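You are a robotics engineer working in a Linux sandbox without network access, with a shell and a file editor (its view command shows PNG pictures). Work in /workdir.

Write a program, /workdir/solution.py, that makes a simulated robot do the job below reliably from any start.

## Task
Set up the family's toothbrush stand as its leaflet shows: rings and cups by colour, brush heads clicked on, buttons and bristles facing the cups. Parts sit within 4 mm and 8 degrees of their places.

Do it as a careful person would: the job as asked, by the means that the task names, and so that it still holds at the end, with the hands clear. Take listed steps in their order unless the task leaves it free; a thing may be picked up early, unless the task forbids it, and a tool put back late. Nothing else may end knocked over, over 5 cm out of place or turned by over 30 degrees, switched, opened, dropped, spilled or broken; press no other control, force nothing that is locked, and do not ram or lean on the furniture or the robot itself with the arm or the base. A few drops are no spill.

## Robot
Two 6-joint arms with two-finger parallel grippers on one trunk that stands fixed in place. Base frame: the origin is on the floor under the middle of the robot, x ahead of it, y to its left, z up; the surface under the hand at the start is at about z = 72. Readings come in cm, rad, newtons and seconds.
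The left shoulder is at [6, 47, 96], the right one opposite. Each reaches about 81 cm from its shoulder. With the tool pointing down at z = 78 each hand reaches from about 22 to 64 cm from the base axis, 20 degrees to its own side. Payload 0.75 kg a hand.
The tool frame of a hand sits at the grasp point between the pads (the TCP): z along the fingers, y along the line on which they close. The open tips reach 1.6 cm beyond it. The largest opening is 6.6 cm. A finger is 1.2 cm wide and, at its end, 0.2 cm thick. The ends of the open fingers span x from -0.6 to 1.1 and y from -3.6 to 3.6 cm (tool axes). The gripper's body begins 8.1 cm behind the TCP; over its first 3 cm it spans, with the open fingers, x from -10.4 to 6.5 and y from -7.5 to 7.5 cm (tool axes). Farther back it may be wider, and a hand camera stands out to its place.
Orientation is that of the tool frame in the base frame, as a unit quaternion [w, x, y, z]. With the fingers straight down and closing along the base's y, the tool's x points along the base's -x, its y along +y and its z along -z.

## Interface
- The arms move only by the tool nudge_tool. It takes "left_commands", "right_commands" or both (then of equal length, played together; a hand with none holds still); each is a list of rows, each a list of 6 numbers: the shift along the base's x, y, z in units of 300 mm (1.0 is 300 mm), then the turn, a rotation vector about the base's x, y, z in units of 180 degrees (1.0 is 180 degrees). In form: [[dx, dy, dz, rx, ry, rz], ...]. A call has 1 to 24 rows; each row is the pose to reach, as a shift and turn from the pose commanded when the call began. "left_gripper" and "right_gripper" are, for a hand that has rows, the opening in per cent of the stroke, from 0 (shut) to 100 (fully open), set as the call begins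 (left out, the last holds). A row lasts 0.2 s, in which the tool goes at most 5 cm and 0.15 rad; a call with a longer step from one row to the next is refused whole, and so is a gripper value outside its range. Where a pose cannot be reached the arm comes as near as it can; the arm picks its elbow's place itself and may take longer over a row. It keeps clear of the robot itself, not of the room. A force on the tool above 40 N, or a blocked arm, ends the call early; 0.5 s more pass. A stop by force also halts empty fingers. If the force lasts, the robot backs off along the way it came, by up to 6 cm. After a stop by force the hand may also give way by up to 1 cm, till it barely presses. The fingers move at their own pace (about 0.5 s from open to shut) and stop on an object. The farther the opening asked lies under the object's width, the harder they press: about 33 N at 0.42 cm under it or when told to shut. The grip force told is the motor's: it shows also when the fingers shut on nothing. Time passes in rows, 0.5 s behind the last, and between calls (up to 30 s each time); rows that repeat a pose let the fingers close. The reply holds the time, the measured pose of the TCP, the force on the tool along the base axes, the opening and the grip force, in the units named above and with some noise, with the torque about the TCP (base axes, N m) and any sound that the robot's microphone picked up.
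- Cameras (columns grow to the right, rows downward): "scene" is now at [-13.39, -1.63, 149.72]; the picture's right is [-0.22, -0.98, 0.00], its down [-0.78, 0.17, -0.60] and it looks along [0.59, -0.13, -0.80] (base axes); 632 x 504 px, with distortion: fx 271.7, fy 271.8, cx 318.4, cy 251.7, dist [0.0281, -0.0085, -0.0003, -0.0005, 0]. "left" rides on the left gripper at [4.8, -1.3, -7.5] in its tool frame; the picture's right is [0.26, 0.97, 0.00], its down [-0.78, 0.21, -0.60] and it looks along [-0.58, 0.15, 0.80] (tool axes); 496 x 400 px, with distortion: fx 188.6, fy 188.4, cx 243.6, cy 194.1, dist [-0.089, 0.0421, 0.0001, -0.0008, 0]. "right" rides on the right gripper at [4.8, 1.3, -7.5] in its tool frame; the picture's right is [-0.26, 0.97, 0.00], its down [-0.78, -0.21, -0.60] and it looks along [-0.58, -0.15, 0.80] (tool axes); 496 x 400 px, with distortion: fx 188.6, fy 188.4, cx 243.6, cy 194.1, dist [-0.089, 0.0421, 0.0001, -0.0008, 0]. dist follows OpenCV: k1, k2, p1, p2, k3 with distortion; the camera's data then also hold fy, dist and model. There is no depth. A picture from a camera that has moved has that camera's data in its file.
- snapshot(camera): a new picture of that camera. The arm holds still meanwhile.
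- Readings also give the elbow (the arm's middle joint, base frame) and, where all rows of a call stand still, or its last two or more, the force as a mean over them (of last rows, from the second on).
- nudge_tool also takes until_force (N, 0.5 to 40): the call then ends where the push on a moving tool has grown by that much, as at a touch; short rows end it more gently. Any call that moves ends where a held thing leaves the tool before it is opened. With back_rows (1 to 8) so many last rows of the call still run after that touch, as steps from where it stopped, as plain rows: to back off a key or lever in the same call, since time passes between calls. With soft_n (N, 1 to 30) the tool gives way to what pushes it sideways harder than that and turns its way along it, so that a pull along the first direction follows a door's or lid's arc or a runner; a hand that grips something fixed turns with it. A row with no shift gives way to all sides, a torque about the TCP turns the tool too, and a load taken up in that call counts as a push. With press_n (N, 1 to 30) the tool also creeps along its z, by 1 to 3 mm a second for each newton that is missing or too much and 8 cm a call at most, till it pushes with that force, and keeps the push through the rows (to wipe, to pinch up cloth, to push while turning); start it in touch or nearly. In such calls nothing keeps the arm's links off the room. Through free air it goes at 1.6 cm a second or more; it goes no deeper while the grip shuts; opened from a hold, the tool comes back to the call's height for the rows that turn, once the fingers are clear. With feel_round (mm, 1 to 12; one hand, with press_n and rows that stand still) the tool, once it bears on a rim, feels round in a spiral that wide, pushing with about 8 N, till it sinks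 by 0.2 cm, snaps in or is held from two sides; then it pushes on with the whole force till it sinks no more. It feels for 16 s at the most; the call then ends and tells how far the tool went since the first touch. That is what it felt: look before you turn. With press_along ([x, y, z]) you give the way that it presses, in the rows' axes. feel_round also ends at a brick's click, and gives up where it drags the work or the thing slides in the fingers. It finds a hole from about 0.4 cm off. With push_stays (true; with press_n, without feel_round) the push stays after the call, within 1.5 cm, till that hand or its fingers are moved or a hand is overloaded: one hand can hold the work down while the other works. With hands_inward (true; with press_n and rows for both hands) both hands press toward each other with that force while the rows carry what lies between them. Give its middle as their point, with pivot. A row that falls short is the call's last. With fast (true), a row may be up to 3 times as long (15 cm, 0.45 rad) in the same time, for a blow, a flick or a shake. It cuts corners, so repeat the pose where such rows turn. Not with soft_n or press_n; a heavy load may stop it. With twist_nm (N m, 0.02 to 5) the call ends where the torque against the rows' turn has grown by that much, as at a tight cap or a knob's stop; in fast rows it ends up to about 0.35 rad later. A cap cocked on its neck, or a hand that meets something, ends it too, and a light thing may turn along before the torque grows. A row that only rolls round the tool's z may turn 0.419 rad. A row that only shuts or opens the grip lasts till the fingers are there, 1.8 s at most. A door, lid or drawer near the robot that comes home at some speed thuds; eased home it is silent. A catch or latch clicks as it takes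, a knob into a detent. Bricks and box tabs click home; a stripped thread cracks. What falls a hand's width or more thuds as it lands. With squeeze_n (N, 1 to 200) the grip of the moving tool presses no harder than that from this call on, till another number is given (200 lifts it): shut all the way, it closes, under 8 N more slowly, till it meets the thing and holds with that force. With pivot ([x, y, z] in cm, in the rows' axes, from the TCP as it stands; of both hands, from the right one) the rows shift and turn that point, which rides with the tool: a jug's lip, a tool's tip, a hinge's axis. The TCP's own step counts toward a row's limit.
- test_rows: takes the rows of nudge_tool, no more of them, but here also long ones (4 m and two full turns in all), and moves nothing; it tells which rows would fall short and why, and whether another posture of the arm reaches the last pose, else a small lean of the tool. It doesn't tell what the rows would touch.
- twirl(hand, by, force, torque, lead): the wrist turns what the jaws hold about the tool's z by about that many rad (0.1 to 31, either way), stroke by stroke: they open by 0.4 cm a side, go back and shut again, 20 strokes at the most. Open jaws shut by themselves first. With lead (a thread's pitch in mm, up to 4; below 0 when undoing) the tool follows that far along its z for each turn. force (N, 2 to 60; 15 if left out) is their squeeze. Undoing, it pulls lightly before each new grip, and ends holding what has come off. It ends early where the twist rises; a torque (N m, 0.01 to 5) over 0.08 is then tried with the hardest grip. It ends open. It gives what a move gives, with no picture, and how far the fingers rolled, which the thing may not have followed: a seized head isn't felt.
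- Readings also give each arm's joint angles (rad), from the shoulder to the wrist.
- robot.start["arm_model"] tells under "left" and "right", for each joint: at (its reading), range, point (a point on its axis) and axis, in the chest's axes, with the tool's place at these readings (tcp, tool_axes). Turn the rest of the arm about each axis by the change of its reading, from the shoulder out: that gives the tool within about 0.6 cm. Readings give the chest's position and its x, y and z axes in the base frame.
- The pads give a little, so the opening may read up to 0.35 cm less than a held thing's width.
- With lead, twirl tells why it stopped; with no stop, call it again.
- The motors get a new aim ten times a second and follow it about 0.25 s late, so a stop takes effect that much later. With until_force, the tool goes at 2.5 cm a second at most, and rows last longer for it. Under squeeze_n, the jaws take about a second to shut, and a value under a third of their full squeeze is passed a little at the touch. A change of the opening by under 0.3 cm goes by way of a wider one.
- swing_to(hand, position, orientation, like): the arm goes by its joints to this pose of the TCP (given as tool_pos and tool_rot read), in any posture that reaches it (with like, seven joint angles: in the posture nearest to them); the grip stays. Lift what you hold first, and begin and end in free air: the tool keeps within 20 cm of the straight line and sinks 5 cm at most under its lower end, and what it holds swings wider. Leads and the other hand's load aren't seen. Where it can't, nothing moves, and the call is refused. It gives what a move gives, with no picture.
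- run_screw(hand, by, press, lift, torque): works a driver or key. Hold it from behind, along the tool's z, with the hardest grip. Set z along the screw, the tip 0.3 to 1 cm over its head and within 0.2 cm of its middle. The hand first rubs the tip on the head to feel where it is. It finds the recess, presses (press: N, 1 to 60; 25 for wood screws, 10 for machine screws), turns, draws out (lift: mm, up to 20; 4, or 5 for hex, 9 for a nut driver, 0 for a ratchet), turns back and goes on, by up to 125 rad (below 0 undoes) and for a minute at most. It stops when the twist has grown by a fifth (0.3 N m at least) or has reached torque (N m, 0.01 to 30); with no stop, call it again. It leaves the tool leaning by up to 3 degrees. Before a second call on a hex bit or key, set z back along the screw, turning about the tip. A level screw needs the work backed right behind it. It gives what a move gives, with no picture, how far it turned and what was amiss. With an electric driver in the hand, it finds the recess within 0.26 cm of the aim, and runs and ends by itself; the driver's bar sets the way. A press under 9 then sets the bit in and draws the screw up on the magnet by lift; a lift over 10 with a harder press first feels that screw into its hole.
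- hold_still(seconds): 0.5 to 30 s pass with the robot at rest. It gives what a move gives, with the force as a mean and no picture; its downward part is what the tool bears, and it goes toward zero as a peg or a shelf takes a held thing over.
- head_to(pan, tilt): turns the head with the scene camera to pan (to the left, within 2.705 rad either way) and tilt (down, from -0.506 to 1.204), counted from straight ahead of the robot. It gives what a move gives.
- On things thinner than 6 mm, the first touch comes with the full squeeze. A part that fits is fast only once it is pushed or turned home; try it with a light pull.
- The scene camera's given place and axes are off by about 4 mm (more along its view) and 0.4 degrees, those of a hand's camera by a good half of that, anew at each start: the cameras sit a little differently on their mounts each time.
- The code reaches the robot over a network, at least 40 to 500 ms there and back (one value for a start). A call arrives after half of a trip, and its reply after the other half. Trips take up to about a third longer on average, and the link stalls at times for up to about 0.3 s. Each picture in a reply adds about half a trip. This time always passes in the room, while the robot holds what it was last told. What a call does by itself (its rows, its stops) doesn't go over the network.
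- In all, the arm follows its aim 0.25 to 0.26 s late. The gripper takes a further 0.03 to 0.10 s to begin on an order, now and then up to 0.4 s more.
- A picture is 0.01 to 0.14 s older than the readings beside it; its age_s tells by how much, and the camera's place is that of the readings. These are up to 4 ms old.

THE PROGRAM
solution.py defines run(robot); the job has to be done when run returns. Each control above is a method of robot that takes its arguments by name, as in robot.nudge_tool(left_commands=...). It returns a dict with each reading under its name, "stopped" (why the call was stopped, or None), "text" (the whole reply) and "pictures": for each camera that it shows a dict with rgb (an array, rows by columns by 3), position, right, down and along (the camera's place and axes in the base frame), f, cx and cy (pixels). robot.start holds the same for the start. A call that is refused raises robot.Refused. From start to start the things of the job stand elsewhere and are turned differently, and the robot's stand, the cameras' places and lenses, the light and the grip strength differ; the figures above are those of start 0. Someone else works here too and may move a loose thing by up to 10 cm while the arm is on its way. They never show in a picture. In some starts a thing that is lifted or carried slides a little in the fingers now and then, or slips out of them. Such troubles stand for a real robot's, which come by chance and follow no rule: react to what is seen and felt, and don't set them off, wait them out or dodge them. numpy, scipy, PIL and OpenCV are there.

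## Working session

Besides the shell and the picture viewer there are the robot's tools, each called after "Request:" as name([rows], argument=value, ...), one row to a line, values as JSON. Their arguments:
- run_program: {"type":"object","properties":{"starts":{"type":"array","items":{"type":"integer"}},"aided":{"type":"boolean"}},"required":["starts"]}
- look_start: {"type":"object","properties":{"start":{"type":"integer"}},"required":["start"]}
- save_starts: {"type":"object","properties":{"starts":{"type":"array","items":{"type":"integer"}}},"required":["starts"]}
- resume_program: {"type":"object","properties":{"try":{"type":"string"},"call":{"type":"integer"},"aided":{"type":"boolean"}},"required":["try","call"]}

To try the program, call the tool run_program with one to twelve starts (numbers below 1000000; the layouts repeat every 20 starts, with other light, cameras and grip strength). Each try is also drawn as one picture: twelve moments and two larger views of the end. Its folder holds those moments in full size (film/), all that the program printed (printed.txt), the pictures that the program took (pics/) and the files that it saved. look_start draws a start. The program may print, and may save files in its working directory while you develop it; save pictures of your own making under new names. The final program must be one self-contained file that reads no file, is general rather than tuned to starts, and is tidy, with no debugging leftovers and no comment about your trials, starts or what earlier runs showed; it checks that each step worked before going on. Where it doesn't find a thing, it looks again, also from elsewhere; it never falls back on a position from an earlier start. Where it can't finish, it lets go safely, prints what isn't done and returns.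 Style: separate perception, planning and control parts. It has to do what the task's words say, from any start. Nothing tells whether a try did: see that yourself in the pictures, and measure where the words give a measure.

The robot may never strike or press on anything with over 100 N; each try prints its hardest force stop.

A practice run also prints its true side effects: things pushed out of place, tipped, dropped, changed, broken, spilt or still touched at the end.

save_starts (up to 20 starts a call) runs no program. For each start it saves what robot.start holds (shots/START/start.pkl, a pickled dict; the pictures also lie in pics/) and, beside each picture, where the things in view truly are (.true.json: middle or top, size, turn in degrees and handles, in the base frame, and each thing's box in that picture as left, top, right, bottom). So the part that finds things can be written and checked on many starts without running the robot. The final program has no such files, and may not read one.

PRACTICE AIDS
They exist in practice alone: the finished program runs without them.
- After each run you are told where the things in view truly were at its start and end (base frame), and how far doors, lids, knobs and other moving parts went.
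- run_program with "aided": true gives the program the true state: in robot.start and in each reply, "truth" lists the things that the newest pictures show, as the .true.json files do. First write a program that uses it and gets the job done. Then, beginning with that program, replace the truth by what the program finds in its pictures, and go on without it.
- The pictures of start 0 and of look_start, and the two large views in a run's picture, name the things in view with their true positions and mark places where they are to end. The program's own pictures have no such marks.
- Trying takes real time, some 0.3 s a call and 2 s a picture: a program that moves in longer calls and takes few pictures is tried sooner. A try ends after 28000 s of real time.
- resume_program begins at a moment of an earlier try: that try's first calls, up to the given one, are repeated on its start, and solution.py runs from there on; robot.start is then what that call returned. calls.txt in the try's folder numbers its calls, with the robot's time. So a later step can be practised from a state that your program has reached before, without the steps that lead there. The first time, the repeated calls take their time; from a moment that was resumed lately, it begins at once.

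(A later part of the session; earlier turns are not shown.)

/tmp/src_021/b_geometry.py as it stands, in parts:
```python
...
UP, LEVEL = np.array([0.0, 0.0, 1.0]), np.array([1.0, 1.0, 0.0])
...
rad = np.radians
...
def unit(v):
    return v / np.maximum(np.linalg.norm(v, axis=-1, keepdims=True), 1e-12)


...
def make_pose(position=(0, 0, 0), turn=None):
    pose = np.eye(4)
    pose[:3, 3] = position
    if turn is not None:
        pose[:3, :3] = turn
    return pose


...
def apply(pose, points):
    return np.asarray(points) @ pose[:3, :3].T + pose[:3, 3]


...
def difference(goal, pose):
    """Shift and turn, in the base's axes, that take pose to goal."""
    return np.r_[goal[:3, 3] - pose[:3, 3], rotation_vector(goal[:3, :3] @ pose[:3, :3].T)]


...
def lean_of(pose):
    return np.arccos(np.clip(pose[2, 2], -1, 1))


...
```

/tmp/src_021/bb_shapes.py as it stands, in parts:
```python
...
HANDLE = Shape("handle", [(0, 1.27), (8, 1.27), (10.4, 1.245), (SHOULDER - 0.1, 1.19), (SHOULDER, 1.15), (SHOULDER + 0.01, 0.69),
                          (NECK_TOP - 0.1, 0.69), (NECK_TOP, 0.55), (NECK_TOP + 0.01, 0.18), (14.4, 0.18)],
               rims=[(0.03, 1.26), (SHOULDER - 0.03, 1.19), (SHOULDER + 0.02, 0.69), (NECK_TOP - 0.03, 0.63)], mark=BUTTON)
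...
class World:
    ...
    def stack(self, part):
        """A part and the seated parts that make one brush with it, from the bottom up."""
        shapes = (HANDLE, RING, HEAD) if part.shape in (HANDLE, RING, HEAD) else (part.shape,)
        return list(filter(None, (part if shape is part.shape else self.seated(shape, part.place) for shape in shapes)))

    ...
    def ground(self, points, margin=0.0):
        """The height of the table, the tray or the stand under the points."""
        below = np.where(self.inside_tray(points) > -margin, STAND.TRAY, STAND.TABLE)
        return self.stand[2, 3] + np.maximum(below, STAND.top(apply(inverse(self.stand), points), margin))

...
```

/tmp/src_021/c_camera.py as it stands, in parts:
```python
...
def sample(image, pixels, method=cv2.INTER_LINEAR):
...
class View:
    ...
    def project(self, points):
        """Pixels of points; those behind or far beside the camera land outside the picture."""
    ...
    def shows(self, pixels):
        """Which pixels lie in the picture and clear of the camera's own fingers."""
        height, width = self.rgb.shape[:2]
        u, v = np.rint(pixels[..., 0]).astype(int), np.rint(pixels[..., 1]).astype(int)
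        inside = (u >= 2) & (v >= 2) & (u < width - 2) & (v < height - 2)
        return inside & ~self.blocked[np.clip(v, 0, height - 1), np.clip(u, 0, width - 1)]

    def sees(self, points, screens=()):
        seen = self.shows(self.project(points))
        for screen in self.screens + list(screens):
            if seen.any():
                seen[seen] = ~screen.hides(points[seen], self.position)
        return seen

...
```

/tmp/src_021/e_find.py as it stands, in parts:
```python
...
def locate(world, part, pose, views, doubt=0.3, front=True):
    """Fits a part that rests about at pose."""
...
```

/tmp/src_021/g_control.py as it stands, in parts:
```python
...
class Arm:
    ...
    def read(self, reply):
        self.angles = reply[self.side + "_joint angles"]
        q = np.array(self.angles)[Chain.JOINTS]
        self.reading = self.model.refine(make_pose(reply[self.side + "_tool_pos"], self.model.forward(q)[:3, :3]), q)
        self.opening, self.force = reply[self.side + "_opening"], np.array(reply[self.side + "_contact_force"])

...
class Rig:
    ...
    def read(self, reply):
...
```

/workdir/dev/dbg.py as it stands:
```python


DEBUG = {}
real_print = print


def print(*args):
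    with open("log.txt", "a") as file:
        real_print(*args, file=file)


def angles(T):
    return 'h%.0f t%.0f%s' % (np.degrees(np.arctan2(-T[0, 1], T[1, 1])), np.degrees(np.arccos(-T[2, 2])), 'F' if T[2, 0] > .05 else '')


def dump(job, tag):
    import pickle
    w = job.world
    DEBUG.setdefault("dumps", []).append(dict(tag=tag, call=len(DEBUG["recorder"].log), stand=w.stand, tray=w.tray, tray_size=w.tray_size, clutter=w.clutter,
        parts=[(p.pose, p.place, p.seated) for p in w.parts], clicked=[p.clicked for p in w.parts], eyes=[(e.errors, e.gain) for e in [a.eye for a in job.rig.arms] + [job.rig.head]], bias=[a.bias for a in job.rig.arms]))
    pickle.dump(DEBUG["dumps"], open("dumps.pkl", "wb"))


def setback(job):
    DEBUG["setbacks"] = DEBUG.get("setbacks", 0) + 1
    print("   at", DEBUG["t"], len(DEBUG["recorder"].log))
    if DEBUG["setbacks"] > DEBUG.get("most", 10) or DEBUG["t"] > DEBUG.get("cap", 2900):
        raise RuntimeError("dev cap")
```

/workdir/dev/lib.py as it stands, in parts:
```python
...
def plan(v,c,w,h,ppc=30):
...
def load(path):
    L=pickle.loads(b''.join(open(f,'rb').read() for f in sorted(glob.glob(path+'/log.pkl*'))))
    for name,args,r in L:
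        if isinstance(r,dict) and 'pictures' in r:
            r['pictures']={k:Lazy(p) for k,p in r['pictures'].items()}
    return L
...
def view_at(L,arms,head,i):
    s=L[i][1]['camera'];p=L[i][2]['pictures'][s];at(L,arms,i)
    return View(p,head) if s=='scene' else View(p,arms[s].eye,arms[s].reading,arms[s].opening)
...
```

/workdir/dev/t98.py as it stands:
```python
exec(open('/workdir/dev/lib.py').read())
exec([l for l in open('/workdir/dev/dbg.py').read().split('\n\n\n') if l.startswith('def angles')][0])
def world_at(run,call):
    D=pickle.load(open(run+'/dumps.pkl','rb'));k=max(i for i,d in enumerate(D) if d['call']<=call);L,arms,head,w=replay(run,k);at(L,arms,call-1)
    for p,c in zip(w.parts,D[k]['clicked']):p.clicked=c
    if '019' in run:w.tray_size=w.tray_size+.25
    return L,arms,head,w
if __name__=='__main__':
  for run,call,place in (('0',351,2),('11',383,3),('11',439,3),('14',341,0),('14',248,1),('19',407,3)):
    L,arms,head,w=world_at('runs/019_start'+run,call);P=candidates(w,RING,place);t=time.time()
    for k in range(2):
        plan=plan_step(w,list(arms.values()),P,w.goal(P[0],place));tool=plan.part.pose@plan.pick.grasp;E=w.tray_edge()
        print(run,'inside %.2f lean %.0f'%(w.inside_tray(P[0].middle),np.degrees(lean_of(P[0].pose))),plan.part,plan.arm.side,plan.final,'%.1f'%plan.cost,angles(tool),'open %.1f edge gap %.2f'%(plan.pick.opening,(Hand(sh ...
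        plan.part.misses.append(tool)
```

```bash
cd /workdir; for n in 9 16 10; do echo == $n; ls -la runs/021_start$n | head -12; tail -5 runs/021_start$n/printed.txt; tail -4 runs/021_start$n/log.txt | cut -c1-160; tail -2 runs/021_start$n/calls.txt | cut -c1-200; done; free -m; uptime
```

```text
== 9
total 1536
drwxr-xr-x  4 agent agent    4096 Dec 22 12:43 .
drwxr-xr-x 81 agent agent    4096 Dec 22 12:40 ..
-rw-r--r--  1 agent agent    1705 Jan  1  1970 calls.txt
-rw-r--r--  1 agent agent   53036 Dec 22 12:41 dumps.pkl
drwxr-xr-x  2 agent agent    4096 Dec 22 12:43 film
-rw-r--r--  1 agent agent 1359311 Jan  1  1970 film.png
-rw-r--r--  1 agent agent    1605 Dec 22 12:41 log.txt
drwxr-xr-x  2 agent agent    4096 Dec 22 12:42 pics
-rw-r--r--  1 agent agent       0 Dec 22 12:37 printed.txt
-rw-r--r--  1 agent agent  133766 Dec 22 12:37 solution.py
   held 0.51 n 126 spread 0.05 [0.06 0.13 0.07] [-0.   0.   0.1] 2.45  0.51 0.51 0.35 0.28 0.28 0.24
DROP at [62.1  2.5 87.6] 87.2 56
Setback: forced drop.
   at 90.2 58
84 133.4 s snapshot
85 135.9 s nudge_tool
== 16
total 1732
drwxr-xr-x  4 agent agent    4096 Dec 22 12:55 .
drwxr-xr-x 81 agent agent    4096 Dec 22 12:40 ..
-rw-r--r--  1 agent agent    2357 Jan  1  1970 calls.txt
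-rw-r--r--  1 agent agent  225786 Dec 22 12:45 dumps.pkl
drwxr-xr-x  2 agent agent    4096 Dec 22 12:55 film
-rw-r--r--  1 agent agent 1384012 Jan  1  1970 film.png
-rw-r--r--  1 agent agent    2545 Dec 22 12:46 log.txt
drwxr-xr-x  2 agent agent    4096 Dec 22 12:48 pics
-rw-r--r--  1 agent agent       0 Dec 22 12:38 printed.txt
-rw-r--r--  1 agent agent  133766 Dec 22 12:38 solution.py
   at grasp [-0.8  0.7 -0.2]
   gripped 2.5 2.54 [-0.5  0.6  0.2] 106
   held 0.55 n 125 spread 0.04 [-0.07  0.03  0.29] [ 0.1 -1.2 -0.1] 2.5  0.55 0.55 0.46 0.34 0.27 0.23
   held 0.54 n 125 spread 0.04 [-0.03 -0.02  0.22] [ 0.1 -1.6 -0.1] 2.5  0.49 0.54 0.39 0.29 0.26 0.21
114 217.8 s snapshot
115 220.9 s snapshot
== 10
total 252
drwxr-xr-x  4 agent agent   4096 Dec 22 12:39 .
drwxr-xr-x 81 agent agent   4096 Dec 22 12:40 ..
drwxr-xr-x  2 agent agent  12288 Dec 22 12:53 .link
-rw-r--r--  1 agent agent  88258 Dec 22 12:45 dumps.pkl
-rw-r--r--  1 agent agent   5155 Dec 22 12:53 log.txt
drwxr-xr-x  2 agent agent   4096 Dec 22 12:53 pics
-rw-r--r--  1 agent agent      0 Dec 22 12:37 printed.txt
-rw-r--r--  1 agent agent 133766 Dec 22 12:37 solution.py
  again blue cup False 0.43 mark 0.00 n 1169
  again pink cup False 0.60 mark 0.00 n 1100
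  again green cup False 0.56 mark 0.00 n 1130
  again yellow cup False 0.58 mark 0.00 n 1250
               total        used        free      shared  buff/cache   available
Mem:            3987         361        3423          13         429        3626
Swap:              0           0           0
 13:14:17 up  1:03,  0 users,  load average: 0.13, 1.29, 4.90tail: cannot open 'runs/021_start10/calls.txt' for reading: No such file or directory
```

```bash
cd /workdir; for n in 1 2 3 6 7 12; do echo == $n; grep -v "cand\|glide\|again\|goal fit\|held\|at grasp\|hover\|stand " runs/021_start$n/log.txt | cut -c1-130; done
```

```text
== 1
   presence riY:3
LAYOUT 1 0.1
handle 1 left final 3.1 h25 t50 h1 t50 51.8 41
   presence riY:3
   presence riY:3
   seen 0.56 n 158 [-0.19 -0.03  0.05] lean 0.1 72.1 50
   gripped 2.5 2.54 [1.8 0.4 0.5] 54
DROP at [57.2 22.6 78. ] 85.0 57
Setback: forced drop.
   at 88.0 59
   down [ 2.4  0.8 -1.8] [-2.2  1.7 -0.9] 121.1 82
   seat handle 0.54 mark 0.83 n 621 fronts 2 aside 0.06 above -0.27 lean 0.6 turn -5.0 138.6 94
   presence riY:3
adjust handle 1 left 2.1 by 5.0 h-24 t35 206.3 135
   seen 0.56 n 150 [-0.11  0.12 -0.04] lean 0.5 305.7 146
   gripped 2.5 2.54 [ 0.4 -1.1 -0.6] 149
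   seat handle 0.57 mark 0.80 n 305 fronts 2 aside 0.11 above -0.27 lean 1.0 turn -0.9 343.3 163
== 2
LAYOUT 2 0.25
handle 1 left final 3.0 h24 t50 h-0 t50 54.0 41
   seen 0.53 n 159 [-0.24 -0.07  0.03] lean 0.3 75.1 50
   gripped 2.5 2.54 [-0.1 -1.2 -0.2] 53
DROP at [57.3 19.6 79.4] 87.0 56
Setback: forced drop.
   at 90.0 58
   down [-1.4 -0.2  0. ] [ 1.  -0.7 -0.9] 119.1 78
   seat handle 0.57 mark 0.82 n 626 fronts 2 aside 0.12 above -0.14 lean 0.6 turn -1.4 142.8 91
== 3
LAYOUT 3 0.4
handle 1 left final 1.9 h25 t50 h0 t50 67.4 41
   seen 0.52 n 159 [-0.15 -0.01  0.03] lean 0.2 97.7 50
   gripped 2.52 2.54 [-0.3  0.4 -0.5] 53
DROP at [57.7 22.3 78.8] 112.9 56
Setback: forced drop.
   at 117.0 58
   down [-0.3 -0.2 -1. ] [-2.6  2.9  1.5] 145.3 73
   seat handle 0.53 mark 0.82 n 626 fronts 2 aside 0.04 above -0.28 lean 0.3 turn 9.0 165.1 84
adjust handle 1 left 1.2 by -9.0 h-1 t35 316.2 124
   seen 0.59 n 152 [ 0.    0.07 -0.1 ] lean 0.1 339.4 133
   gripped 2.45 2.54 [-0.7  0.6 -0.4] 137
   seat handle 0.55 mark 0.81 n 307 fronts 2 aside 0.19 above -0.29 lean 1.1 turn -0.1 373.0 146
== 6
LAYOUT 6 0.55
handle 1 left final 1.5 h44 t35 h20 t35 53.9 41
   seen 0.48 n 180 [-0.29 -0.21  0.02] lean 0.1 77.4 50
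   gripped 2.47 2.54 [-1.4  0.2 -1.8] 53
DROP at [58.3 23.6 79.4] 90.3 56
Setback: forced drop.
   at 93.4 58
handle 1 left final 2.6 h-74 t35 h-60 t35 156.1 99
   seen 0.53 n 181 [0.06 0.13 0.07] lean 0.2 169.2 108
   gripped 2.47 2.54 [-0.1  1.4 -0.8] 111
   down [ 0.   1.5 -2. ] [-1.6  0.  -2.9] 286.6 133
   seat handle 0.47 mark 0.74 n 604 fronts 2 aside 0.24 above -0.19 lean 0.6 turn 0.4 318.0 147
== 7
   presence riB:2
LAYOUT 7 0.2
handle 1 left final 3.3 h24 t50 h0 t50 54.5 41
   seen 0.53 n 159 [0.07 0.18 0.1 ] lean 0.6 80.4 51
   gripped 2.45 2.54 [-1.9  0.6 -0.5] 54
   down [ 2.3 -0.2 -0.6] [ 3.  -1.4 -0.2] 113.8 70
   seat handle 0.53 mark 0.82 n 597 fronts 2 aside 0.18 above -0.21 lean 0.2 turn 2.4 137.5 85
handle 2 left final 7.8 h-45 t50 h-30 t50 137.5 85
   seen 0.61 n 176 [-0.1   0.21  0.03] lean 0.4 154.7 96
   gripped 2.51 2.5 [-1.1 -0.5 -1.3] 99
DROP at [57.4 31.9 88.7] 185.3 102
   SOUND thud
Setback: forced drop.
   at 188.9 104
handle 2 left staged 16.3 h-45 t56 h0 t50F 327.1 145
   seen 0.68 n 189 [0.04 0.06 0.08] lean 0.8 348.2 153
   gripped 2.49 2.54 [-1.3 -0.7 -0.5] 156
   staged 0.65 [-0.17  0.03 -0.11] 396.6 171
handle 2 left final 7.4 h-60 t50 h-40 t50 396.6 171
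   seen 0.61 n 188 [-0.02  0.17 -0.01] lean 0.4 424.2 183
   gripped 2.48 2.49 [-1.  -0.6  0.4] 186
   down [-0.  -1.8 -0.8] [-1.7  0.9  0.5] 476.5 206
   seat handle 0.55 mark 0.84 n 601 fronts 2 aside 0.12 above -0.23 lean 0.3 turn 59.0 498.3 217
   seat handle 0.55 mark 0.78 n 282 fronts 2 aside 0.13 above -0.36 lean 0.1 turn 58.6 505.1 221
handle 2 left staged 14.8 h-21 t50 h-100 t50 505.1 221
   seen 0.62 n 158 [ 0.32 -0.06  0.33] lean 2.0 514.4 228
   gripped 2.5 2.5 [-0.5 -0.7 -0.4] 231
   staged 0.69 [ 0.11  0.14 -0.04] 571.8 250
handle 2 right final 8.1 h10 t58 h30 t58 571.8 250
   seen 0.65 n 155 [-0.17 -0.09 -0.09] lean 0.2 588.0 259
   gripped 2.51 2.5 [-0.5 -0.8 -2.3] 263
   down [0.5 2.1 1.6] [-0.1 -0.6 -0.2] 637.0 284
   seat handle 0.55 mark 0.77 n 589 fronts 2 aside 0.06 above -0.35 lean 0.3 turn 1.5 666.3 297
== 12
   presence riY:5
LAYOUT 12 0.9
handle 1 left final 3.0 h25 t51 h-0 t50 52.9 41
   presence riY:5
   presence riY:5
   seen 0.46 n 160 [0.27 0.34 0.01] lean 0.2 76.9 52
   gripped 2.38 2.54 [0.5 0.3 0.5] 55
   down [-0.4 -0.6  1.5] [ 0.9 -0.9  1.2] 111.5 70
   seat handle 0.48 mark 0.82 n 598 fronts 2 aside 0.16 above -0.25 lean 0.4 turn -0.7 139.1 87
handle 2 right final 3.0 h-31 t50 h10 t50 139.1 87
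   seen 0.37 n 160 [-0.02 -0.07  0.09] lean 0.1 159.6 99
   gripped 2.45 2.54 [0.3 0.3 1. ] 103
DROP at [57.7 -4.7 79.5] 175.0 106
Setback: forced drop.
   at 177.8 108
   down [2.  1.3 2.4] [ 1.2  1.2 -0.5] 307.9 153
   seat handle 0.51 mark 0.80 n 630 fronts 2 aside 0.11 above -0.10 lean 1.0 turn 0.4 334.9 167
```

```bash
cd /workdir; dmesg 2>/dev/null | grep -i "oom\|killed" | tail -5; sed -n 140,227p src/c_camera.py; for n in 1 2 3 12; do echo == $n; grep -A9 "DROP" runs/021_start$n/log.txt | grep -v "goal fit"| cut -c1-130; done; cat dev/t62.py
```

```text
    @cached_property
    def blocked(self):
        mask = np.zeros(self.rgb.shape[:2], np.uint8)
        if self.eye.chain:
            for corners in Hand.fingers(self.opening):
                wires = [np.linspace(a, b, 8) for a, b in itertools.combinations(corners, 2)]
                local = apply(inverse(self.eye.seat), np.vstack(wires))
                local = local[local[:, 2] > 0.3 * np.linalg.norm(local, axis=1)]
                if len(local) > 2:
                    hull = cv2.convexHull((local[:, :2] / local[:, 2:]).astype(np.float32))[:, 0]
                    rim = np.linspace(hull, np.roll(hull, -1, axis=0), 6, axis=1).reshape(-1, 2)
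                    pixels = self.project(apply(self.pose, np.c_[rim, np.ones(len(rim))]))
                    cv2.fillPoly(mask, [np.rint(pixels).astype(np.int32)], 1)
        return cv2.dilate(mask, np.ones((5, 5))) > 0

    @cached_property
    def gradients(self):
        smooth = cv2.GaussianBlur(self.rgb.astype(np.float32), (0, 0), 0.5)
        return [cv2.Scharr(smooth, cv2.CV_32F, dx, 1 - dx, scale=1 / 32) for dx in (1, 0)]


class Calibration:
    """Finds the eyes' errors from features that several pictures share."""

    def __init__(self, eyes):
        self.eyes = list(eyes)
        self.views, self.pairs = [], []
        self.sift = cv2.SIFT_create(nfeatures=900, contrastThreshold=0.012)

    def add(self, view, partners=None):
        gray = cv2.cvtColor(view.rgb, cv2.COLOR_RGB2GRAY)
        mask = cv2.erode((~view.blocked).astype(np.uint8), np.ones((9, 9))) if view.eye.chain else None
        keys, words = self.sift.detectAndCompute(gray, mask)
        if words is None or len(keys) < 10:
            return
        rays = view.local_rays(np.array([k.pt for k in keys]) - 0.25)
        noise = np.maximum(1.0, np.array([k.size for k in keys]) / 4) * 0.3 / view.focal * np.sqrt(rays[:, 2] ** 3)
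        view.features = rays, np.sqrt(words / words.sum(axis=1, keepdims=True)), noise
        alike = sorted(self.views, key=lambda v: -v.pose[:3, 2] @ view.pose[:3, 2]
                       + np.linalg.norm(v.position - view.position) / 60)
        for other in alike[:partners]:
            if np.linalg.norm(other.position - view.position) > 2.5:
                self.match(view, other)
        self.views.append(view)

    def match(self, a, b):
        likeness = a.features[1] @ b.features[1].T
        rows, best = np.arange(len(likeness)), likeness.argmax(axis=1)
        mutual = likeness.argmax(axis=0)[best] == rows
        first = 1.0001 - likeness[rows, best]
        likeness[rows, best] = 0
        good = mutual & (first < 0.6 * (1.0001 - likeness.max(axis=1)))
        i, j = rows[good], best[good]
        if len(i) >= 12:
            self.pairs.append((a, b, a.features[0][i], b.features[0][j], np.hypot(a.features[2][i], b.features[2][j])))

    def solve(self, slack=60.0):
        """Makes matched rays meet; slack is the first tolerance, in units of the features' noise."""
        ends = np.cumsum([len(e.errors) for e in self.eyes])
        part = {e: slice(end - len(e.errors), end) for e, end in zip(self.eyes, ends)}
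        prior = np.concatenate([e.spread for e in self.eyes]) ** -2.0
        for step in range(int(np.log(slack) / np.log(1.3)) + 6):
            scale = max(1.5, slack / 1.3 ** step)
            errors = np.concatenate([e.errors for e in self.eyes])
            hessian, gradient, agreeing = np.diag(prior), prior * errors, dict.fromkeys(self.eyes, 0)
            moves = {v: v.sensitivity() for v in self.views}
            for a, b, rays_a, rays_b, noise in self.pairs:
                ra, rb, base = rays_a @ a.pose[:3, :3].T, rays_b @ b.pose[:3, :3].T, b.position - a.position
                normal_a, normal_b, cross = np.cross(base, ra), np.cross(rb, base), np.cross(ra, rb)
                norm = np.sqrt((normal_a ** 2 + normal_b ** 2).sum(axis=1) / 2 + 0.01 * base @ base) * noise
                miss = cross @ base / norm
                rows = np.zeros((len(miss), len(errors)))
                along = cross - np.outer(cross @ base, base) / (base @ base)
                rows[:, part[a.eye]] += np.c_[-along, np.cross(ra, normal_b)] @ moves[a]
                rows[:, part[b.eye]] += np.c_[along, np.cross(rb, normal_a)] @ moves[b]
                rows /= norm[:, None]
                weight = 0.3 / (1 + (miss / scale) ** 2) ** 2 / max(1.0, scale / 4) ** 2
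                hessian += rows.T @ (rows * weight[:, None])
                gradient += rows.T @ (miss * weight)
                for eye in {a.eye, b.eye}:
                    agreeing[eye] += int((np.abs(miss) < 2).sum())
            errors -= np.linalg.solve(hessian, gradient)
            for eye in self.eyes:
                eye.correct(errors[part[eye]].copy())
            for view in self.views:
                view.update()
        return agreeing
== 1
DROP at [57.2 22.6 78. ] 85.0 57
Setback: forced drop.
   at 88.0 59
   held 0.45 n 129 spread 0.06 [ 3.11 -0.24  2.73] [ 0.5 -0.1 -0.6] 2.48  0.31 0.32 0.33 0.40 0.43 0.45
   held 0.60 n 125 spread 0.05 [ 0.67 -0.05  0.56] [ 0.3  0.5 -0.3] 2.48  0.31 0.40 0.60 0.44 0.29 0.28
   held 0.59 n 287 spread 0.03 [-0.33  0.01  0.46] [ 0.1 -0.7 -0.2] 2.48 slid 0.30 0.59 0.46 0.41 0.34 0.30
   hover aside 0.47 above 0.02 lean 0.9 turn -0.4 106.2 70
   held 0.55 n 283 spread 0.03 [ 0.09 -0.02 -0.21] [ 0.   0.1 -0. ] 2.48  0.55 0.55 0.47 0.36 0.33 0.29
== 2
DROP at [57.3 19.6 79.4] 87.0 56
Setback: forced drop.
   at 90.0 58
   held 0.51 n 114 spread 0.06 [3.12 0.01 2.61] [-0.5 -0.   0.6] 2.46  0.29 0.27 0.32 0.39 0.45 0.51
   held 0.58 n 129 spread 0.05 [ 0.71 -0.04  0.54] [ 0.3  0.4 -0.3] 2.46  0.35 0.44 0.58 0.39 0.30 0.30
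   held 0.57 n 237 spread 0.03 [-0.32 -0.02  0.34] [ 0.1 -1.8 -0.1] 2.46 slid 0.31 0.57 0.44 0.35 0.34 0.29
   hover aside 0.53 above 0.11 lean 2.0 turn -0.3 108.9 70
   held 0.55 n 240 spread 0.03 [ 0.01 -0.   -0.02] [ 0.   0.2 -0. ] 2.46  0.55 0.55 0.40 0.38 0.35 0.27
== 3
DROP at [57.7 22.3 78.8] 112.9 56
Setback: forced drop.
   at 117.0 58
   held 0.61 n 121 spread 0.05 [2.57 0.05 1.85] [ 0.2  1.9 -0.2] 2.49  0.32 0.33 0.36 0.41 0.61 0.40
   held 0.62 n 122 spread 0.05 [-0.06  0.02  0.06] [-0.1 -0.3  0.1] 2.49  0.34 0.62 0.39 0.31 0.31 0.29
   held 0.55 n 286 spread 0.02 [-0.18  0.03  0.18] [-0.1 -1.1  0.1] 2.49 slid 0.31 0.55 0.37 0.38 0.40 0.35
   hover aside 0.28 above -0.02 lean 1.0 turn -0.2 135.1 68
   glide 0.75 [3.1 1.7 5. ] [-0.4  0.9 -0.3]
   glide 0.5 [ 1.2 -1.2  3.2] [-1.6  1.4  1.1]
== 12
DROP at [57.7 -4.7 79.5] 175.0 106
Setback: forced drop.
   at 177.8 108
   held 0.39 n 124 spread 0.06 [2.17 0.07 2.12] [-0.1 -0.5  0.1] 2.46  0.30 0.27 0.33 0.31 0.39 0.33
   held 0.39 n 125 spread 0.06 [0.05 0.01 0.05] [-0.  0.  0.] 2.46  0.26 0.39 0.35 0.31 0.28 0.27
   held 0.47 n 272 spread 0.03 [ 0.5  -0.04 -0.16] [ 0.1  1.8 -0.2] 2.46 slid 0.27 0.47 0.35 0.31 0.32 0.33
   hover aside 0.17 above -0.01 lean 1.6 turn -0.3 190.4 117
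   glide 0.75 [-1.  -0.7  5.8] [-5.6 -6.1  0.3]
   glide 0.5 [ 0.3 -1.2  0.2] [-5.6 -6.   1.6]
# finder on the first survey of recorded runs
exec(open('/workdir/dev/lib.py').read())
import builtins
quiet='-v' not in sys.argv
for r in [a for a in sys.argv[1:] if a!='-v']:
    L,arms,head,w=replay(r);V=[view_at(L,arms,head,i) for i in range(len(L)) if L[i][0]=='snapshot' and i<pickle.load(open(r+'/dumps.pkl','rb'))[0]['call']]
    for p in w.parts:p.pose=None
    t0=time.time()
    if quiet:print=lambda *a:None
    find_parts(w,V);print=builtins.print
    print(r[5:],'%.0fs'%(time.time()-t0),compare(w,int(r.split('start')[1])),flush=True)
```

View /workdir/runs/021_start15/film.png

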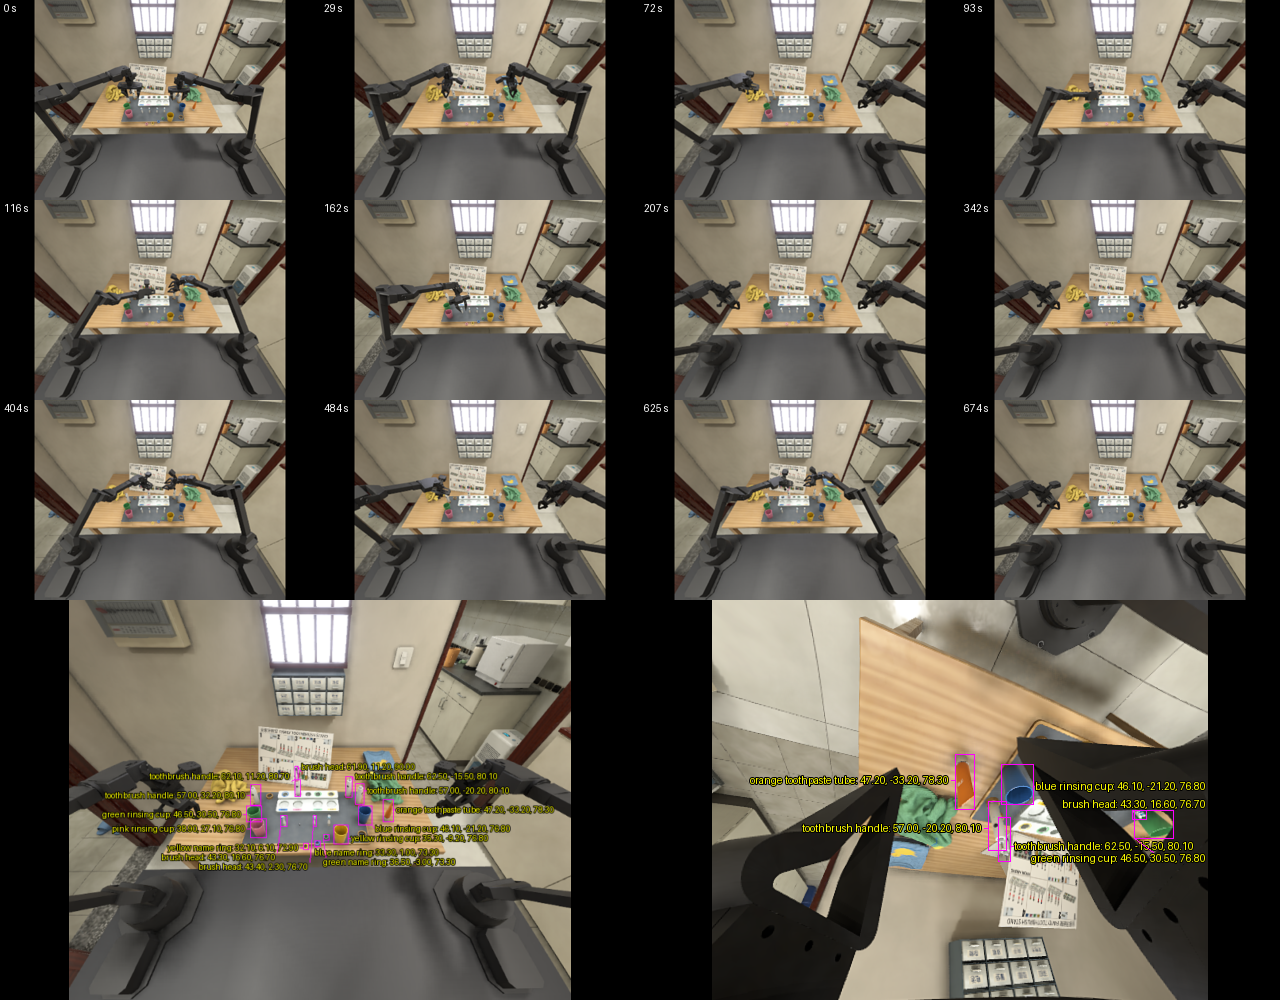

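```bash
cd /workdir; grep -A45 "DROP" runs/021_start15/log.txt | grep "head\|DROP" | cut -c1-130 | head -24; echo; grep -A60 "DROP" runs/021_start6/log.txt | grep "cand\|DROP" | cut -c1-130
```

```text
DROP at [46.3  9.8 82.9] 474.2 203
  again head False 0.61 mark 0.18 n 431
  again head False 0.51 mark 0.21 n 366
  again head False 0.56 mark 0.18 n 432
  cand head 0.60 sup 0.59 mark 0.18 n 422 lean 1 [46.1  9.6 72.9]
head 1 left final 1.3 h10 t42 h-10 t42 576.5 252

DROP at [58.3 23.6 79.4] 90.3 56
  cand handle 0.23 sup 0.17 mark 0.42 n 1203 lean 1 [53.5 39.8 72.4]
  cand handle 0.23 sup 0.10 mark 0.39 n 1211 lean 0 [ 59.  -13.6  73.1]
  cand handle 0.22 sup 0.16 mark 0.27 n 1216 lean 1 [ 52.5 -17.5  72.2]
  cand handle 0.20 sup 0.17 mark 0.36 n 1232 lean 1 [58.4 -7.8 73.2]
  cand handle 0.17 sup 0.08 mark 0.01 n 1345 lean 2 [24.2 -0.4 72.3]
  cand handle 0.17 sup 0.12 mark 0.16 n 1235 lean 1 [39.6  2.8 73. ]
  cand handle 0.23 sup 0.17 mark 0.42 n 1203 lean 1 [53.5 39.8 72.4]
  cand handle 0.23 sup 0.10 mark 0.39 n 1211 lean 0 [ 59.  -13.6  73.1]
  cand handle 0.22 sup 0.16 mark 0.27 n 1216 lean 1 [ 52.5 -17.5  72.2]
  cand handle 0.20 sup 0.17 mark 0.36 n 1232 lean 1 [58.4 -7.8 73.2]
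  cand handle 0.28 sup 0.32 mark 0.10 n 1079 lean 93 [59.3 25.9 75.4]
  cand handle 0.27 sup 0.14 mark 0.12 n 1149 lean 86 [54.2 27.2 75.1]
  cand handle 0.27 sup 0.28 mark 0.35 n 1127 lean 85 [47.1 25.9 74.9]
  cand handle 0.25 sup 0.23 mark 0.09 n 1171 lean 95 [59.9 -3.1 76.2]
  cand handle 0.25 sup 0.20 mark 0.49 n 1197 lean 87 [48.9 -2.6 76.3]
  cand handle 0.25 sup 0.11 mark 0.43 n 1178 lean 86 [56.6 28.5 76.3]
  cand handle 0.24 sup 0.12 mark 0.26 n 1228 lean 85 [61.7 17.5 76.1]
  cand handle 0.24 sup 0.33 mark 0.00 n 1203 lean 90 [70.  28.8 73.5]
  cand handle 0.24 sup 0.06 mark 0.39 n 1228 lean 90 [62.6  2.3 76.6]
  cand handle 0.23 sup 0.09 mark 0.43 n 1236 lean 91 [56.7 -6.2 76.9]
  cand handle 0.55 sup 0.16 mark 0.58 n 1045 lean 1 [57.6 16.3 73.5]
```

```bash
cd /workdir; cat > dev/t109.py <<'E'
exec(open('/workdir/dev/t98.py').read().split("if __name__")[0])
run='runs/021_start6';D=pickle.load(open(run+'/dumps.pkl','rb'));print([(d['tag'],d['call']) for d in D])
L,arms,head,w=world_at(run,99)
V=[view_at(L,arms,head,i) for i in range(58,99) if L[i][0]=='snapshot'];print(len(V))
T=[t for t in L[98][2]['truth'] if 'handle' in t['name']] if isinstance(L[98][2]['truth'],list) else L[98][2]['truth'];print(T[0] if isinstance(T,list) else T)
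c=np.array([51.1,20.7,76.2]);B=sorted(V,key=lambda v:-v.sees(c[None])[0]*v.focal/np.linalg.norm(v.position-c))[:8]
ims=[plan(v,c,26,22,14) for v in B]
cv2.imwrite('/tmp/o.png',np.vstack([np.hstack(ims[:4]),np.hstack(ims[4:])]))
E
python3 dev/t109.py
```

```text
[('survey', 41), ('step', 59), ('survey', 99), ('step', 147), ('end', 150)]
23
{'name': 'toothbrush handle', 'centre': [51.1, 20.7, 76.2], 'size': [2.6, 2.6, 14.4], 'yaw': -66.0, 'tilt': 99, 'foot_top_z': [73.6, 78.8]}Traceback (most recent call last):
  File "/workdir/dev/t109.py", line 6, in <module>
    c=np.array([51.1,20.7,76.2]);B=sorted(V,key=lambda v:-v.sees(c[None])[0]*v.focal/np.linalg.norm(v.position-c))[:8]
                                   ~~~~~~^^^^^^^^^^^^^^^^^^^^^^^^^^^^^^^^^^^^^^^^^^^^^^^^^^^^^^^^^^^^^^^^^^^^^^^^^
  File "/workdir/dev/t109.py", line 6, in <lambda>
    c=np.array([51.1,20.7,76.2]);B=sorted(V,key=lambda v:-v.sees(c[None])[0]*v.focal/np.linalg.norm(v.position-c))[:8]
                                                         ^^^^^^^^^^^^^^^^^^^
TypeError: The numpy boolean negative, the `-` operator, is not supported, use the `~` operator or the logical_not function instead.
```

View /tmp/o.png

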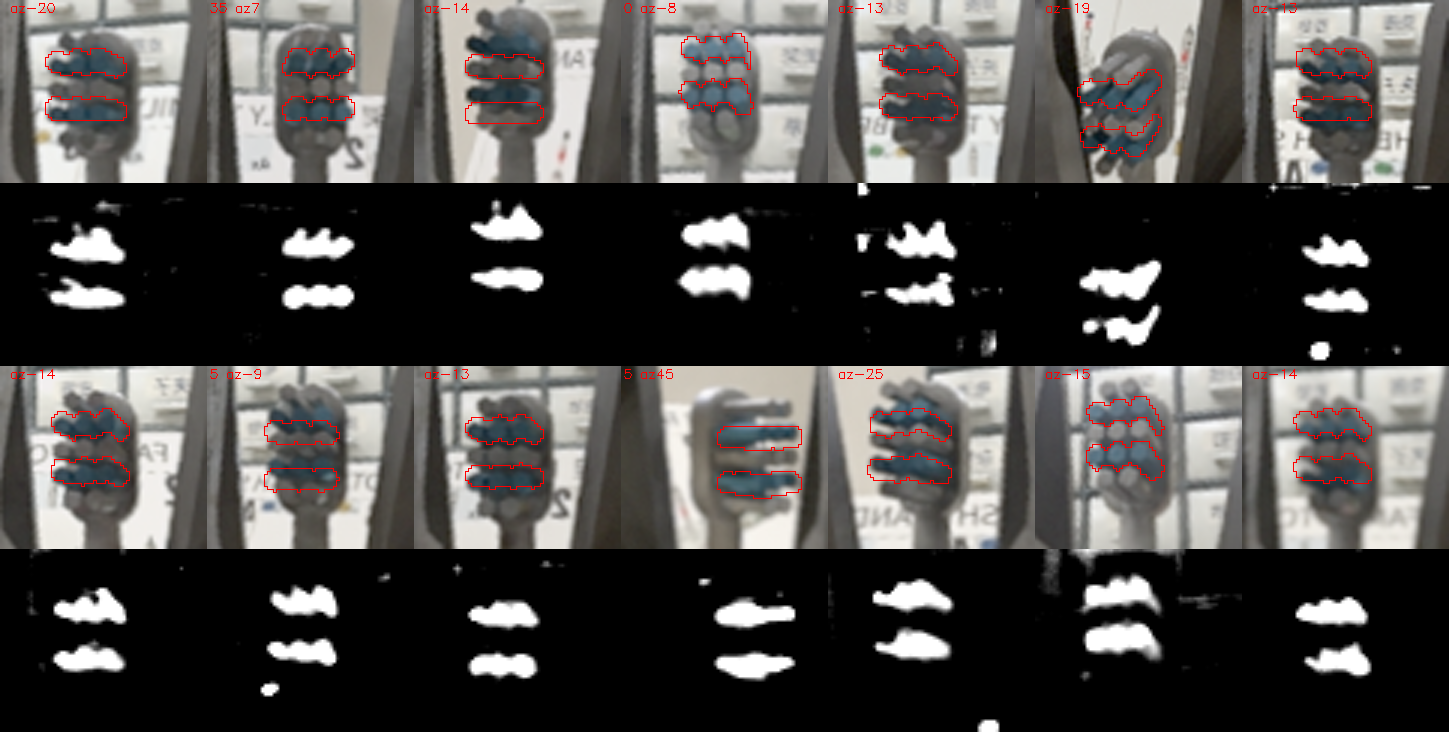

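```bash
cd /workdir; sed -i 's/-v.sees(c\[None\])\[0\]/-1.0*v.sees(c[None])[0]/' dev/t109.py; python3 dev/t109.py
```

```text
[('survey', 41), ('step', 59), ('survey', 99), ('step', 147), ('end', 150)]
23
{'name': 'toothbrush handle', 'centre': [51.1, 20.7, 76.2], 'size': [2.6, 2.6, 14.4], 'yaw': -66.0, 'tilt': 99, 'foot_top_z': [73.6, 78.8]}
```

View /tmp/o.png

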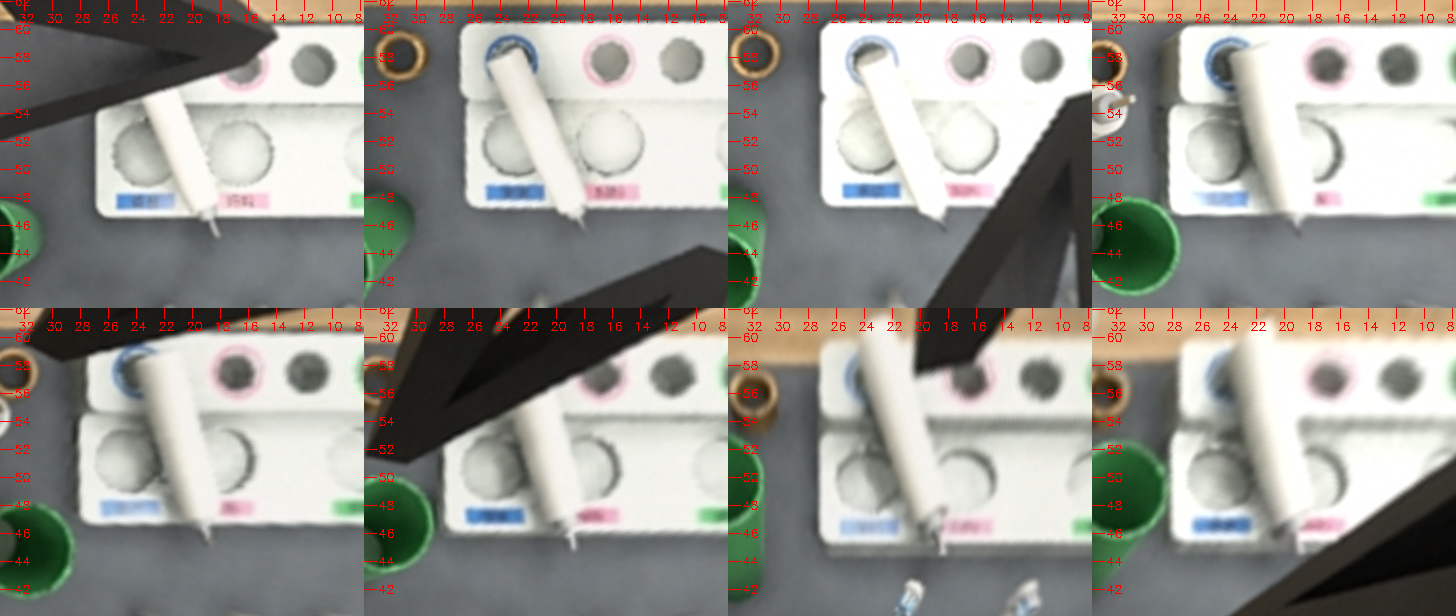

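```bash
cd /workdir; cat > dev/t110.py <<'E'
exec(open('/workdir/dev/t98.py').read().split("if __name__")[0])
run='runs/021_start6'
L,arms,head,w=world_at(run,99)
V=[view_at(L,arms,head,i) for i in range(58,99) if L[i][0]=='snapshot'];V0=[view_at(L,arms,head,i) for i in range(41) if L[i][0]=='snapshot']
part=next(p for p in w.parts if p.pose is None)
c=np.array([51.4,20.9,76.3]);d=unit(np.array([-np.cos(rad(24)),-np.sin(rad(24)),-.16]));x=unit(np.cross(d,UP))
for sg in (1,-1):
  for s in (0,1,-1):
    pose=make_pose(c-sg*d*7.2+s*d,np.c_[x,np.cross(sg*d,x),sg*d]);f=locate(w,part,pose,V);print(sg,s,'%.2f mark %.2f n %d'%(f.support,f.mark,f.count),apply(f.pose,HANDLE.middle),np.degrees(lean_of(f.pose)))
# orthophoto change
x,y=np.meshgrid(np.arange(72,36,-.15),np.arange(42,-16,-.15),indexing='ij');P=np.stack([x,y,0*x],-1);P[...,2]=w.ground(P)
def ortho_(v):
    g=sample(v.rgb.astype(np.float32).mean(2),v.project(P));ok=v.shows(v.project(P));return g,ok
tot=0;cnt=0
for v in V:
    if not v.eye.chain:continue
    o=min((u for u in V0 if u.eye is v.eye),key=lambda u:np.linalg.norm(difference(u.pose,v.pose)*[1,1,1,30,30,30]))
    (a,ka),(b,kb)=ortho_(v),ortho_(o);k=np.ones((5,5));dd=np.maximum(np.maximum(a-cv2.dilate(b,k),cv2.erode(b,k)-a),0)/(b+20)
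    ok=ka&kb&(np.linalg.norm(P-v.position,axis=-1)<45);tot=tot+(dd>.06)*ok;cnt=cnt+ok
cv2.imwrite('/tmp/o.png',cv2.resize(np.hstack([tot/(cnt+.7)*255,cnt*20]).astype(np.uint8),None,fx=2,fy=2))
E
python3 dev/t110.py
```

```text
1 0 0.48 mark 0.00 n 1105 [51.658 20.701 76.465] 98.35569617636973
1 1 0.37 mark 0.00 n 1119 [50.954 20.401 76.191] 100.16682865268095
1 -1 0.38 mark 0.00 n 1104 [52.35  20.984 76.579] 98.21303258871006
-1 0 0.25 mark 0.00 n 1160 [51.662 20.666 76.409] 82.19996731230769
-1 1 0.23 mark 0.00 n 1151 [50.8   20.304 76.26 ] 82.14493853757439
-1 -1 0.30 mark 0.00 n 1121 [52.702 21.118 76.533] 80.83709990902811
```

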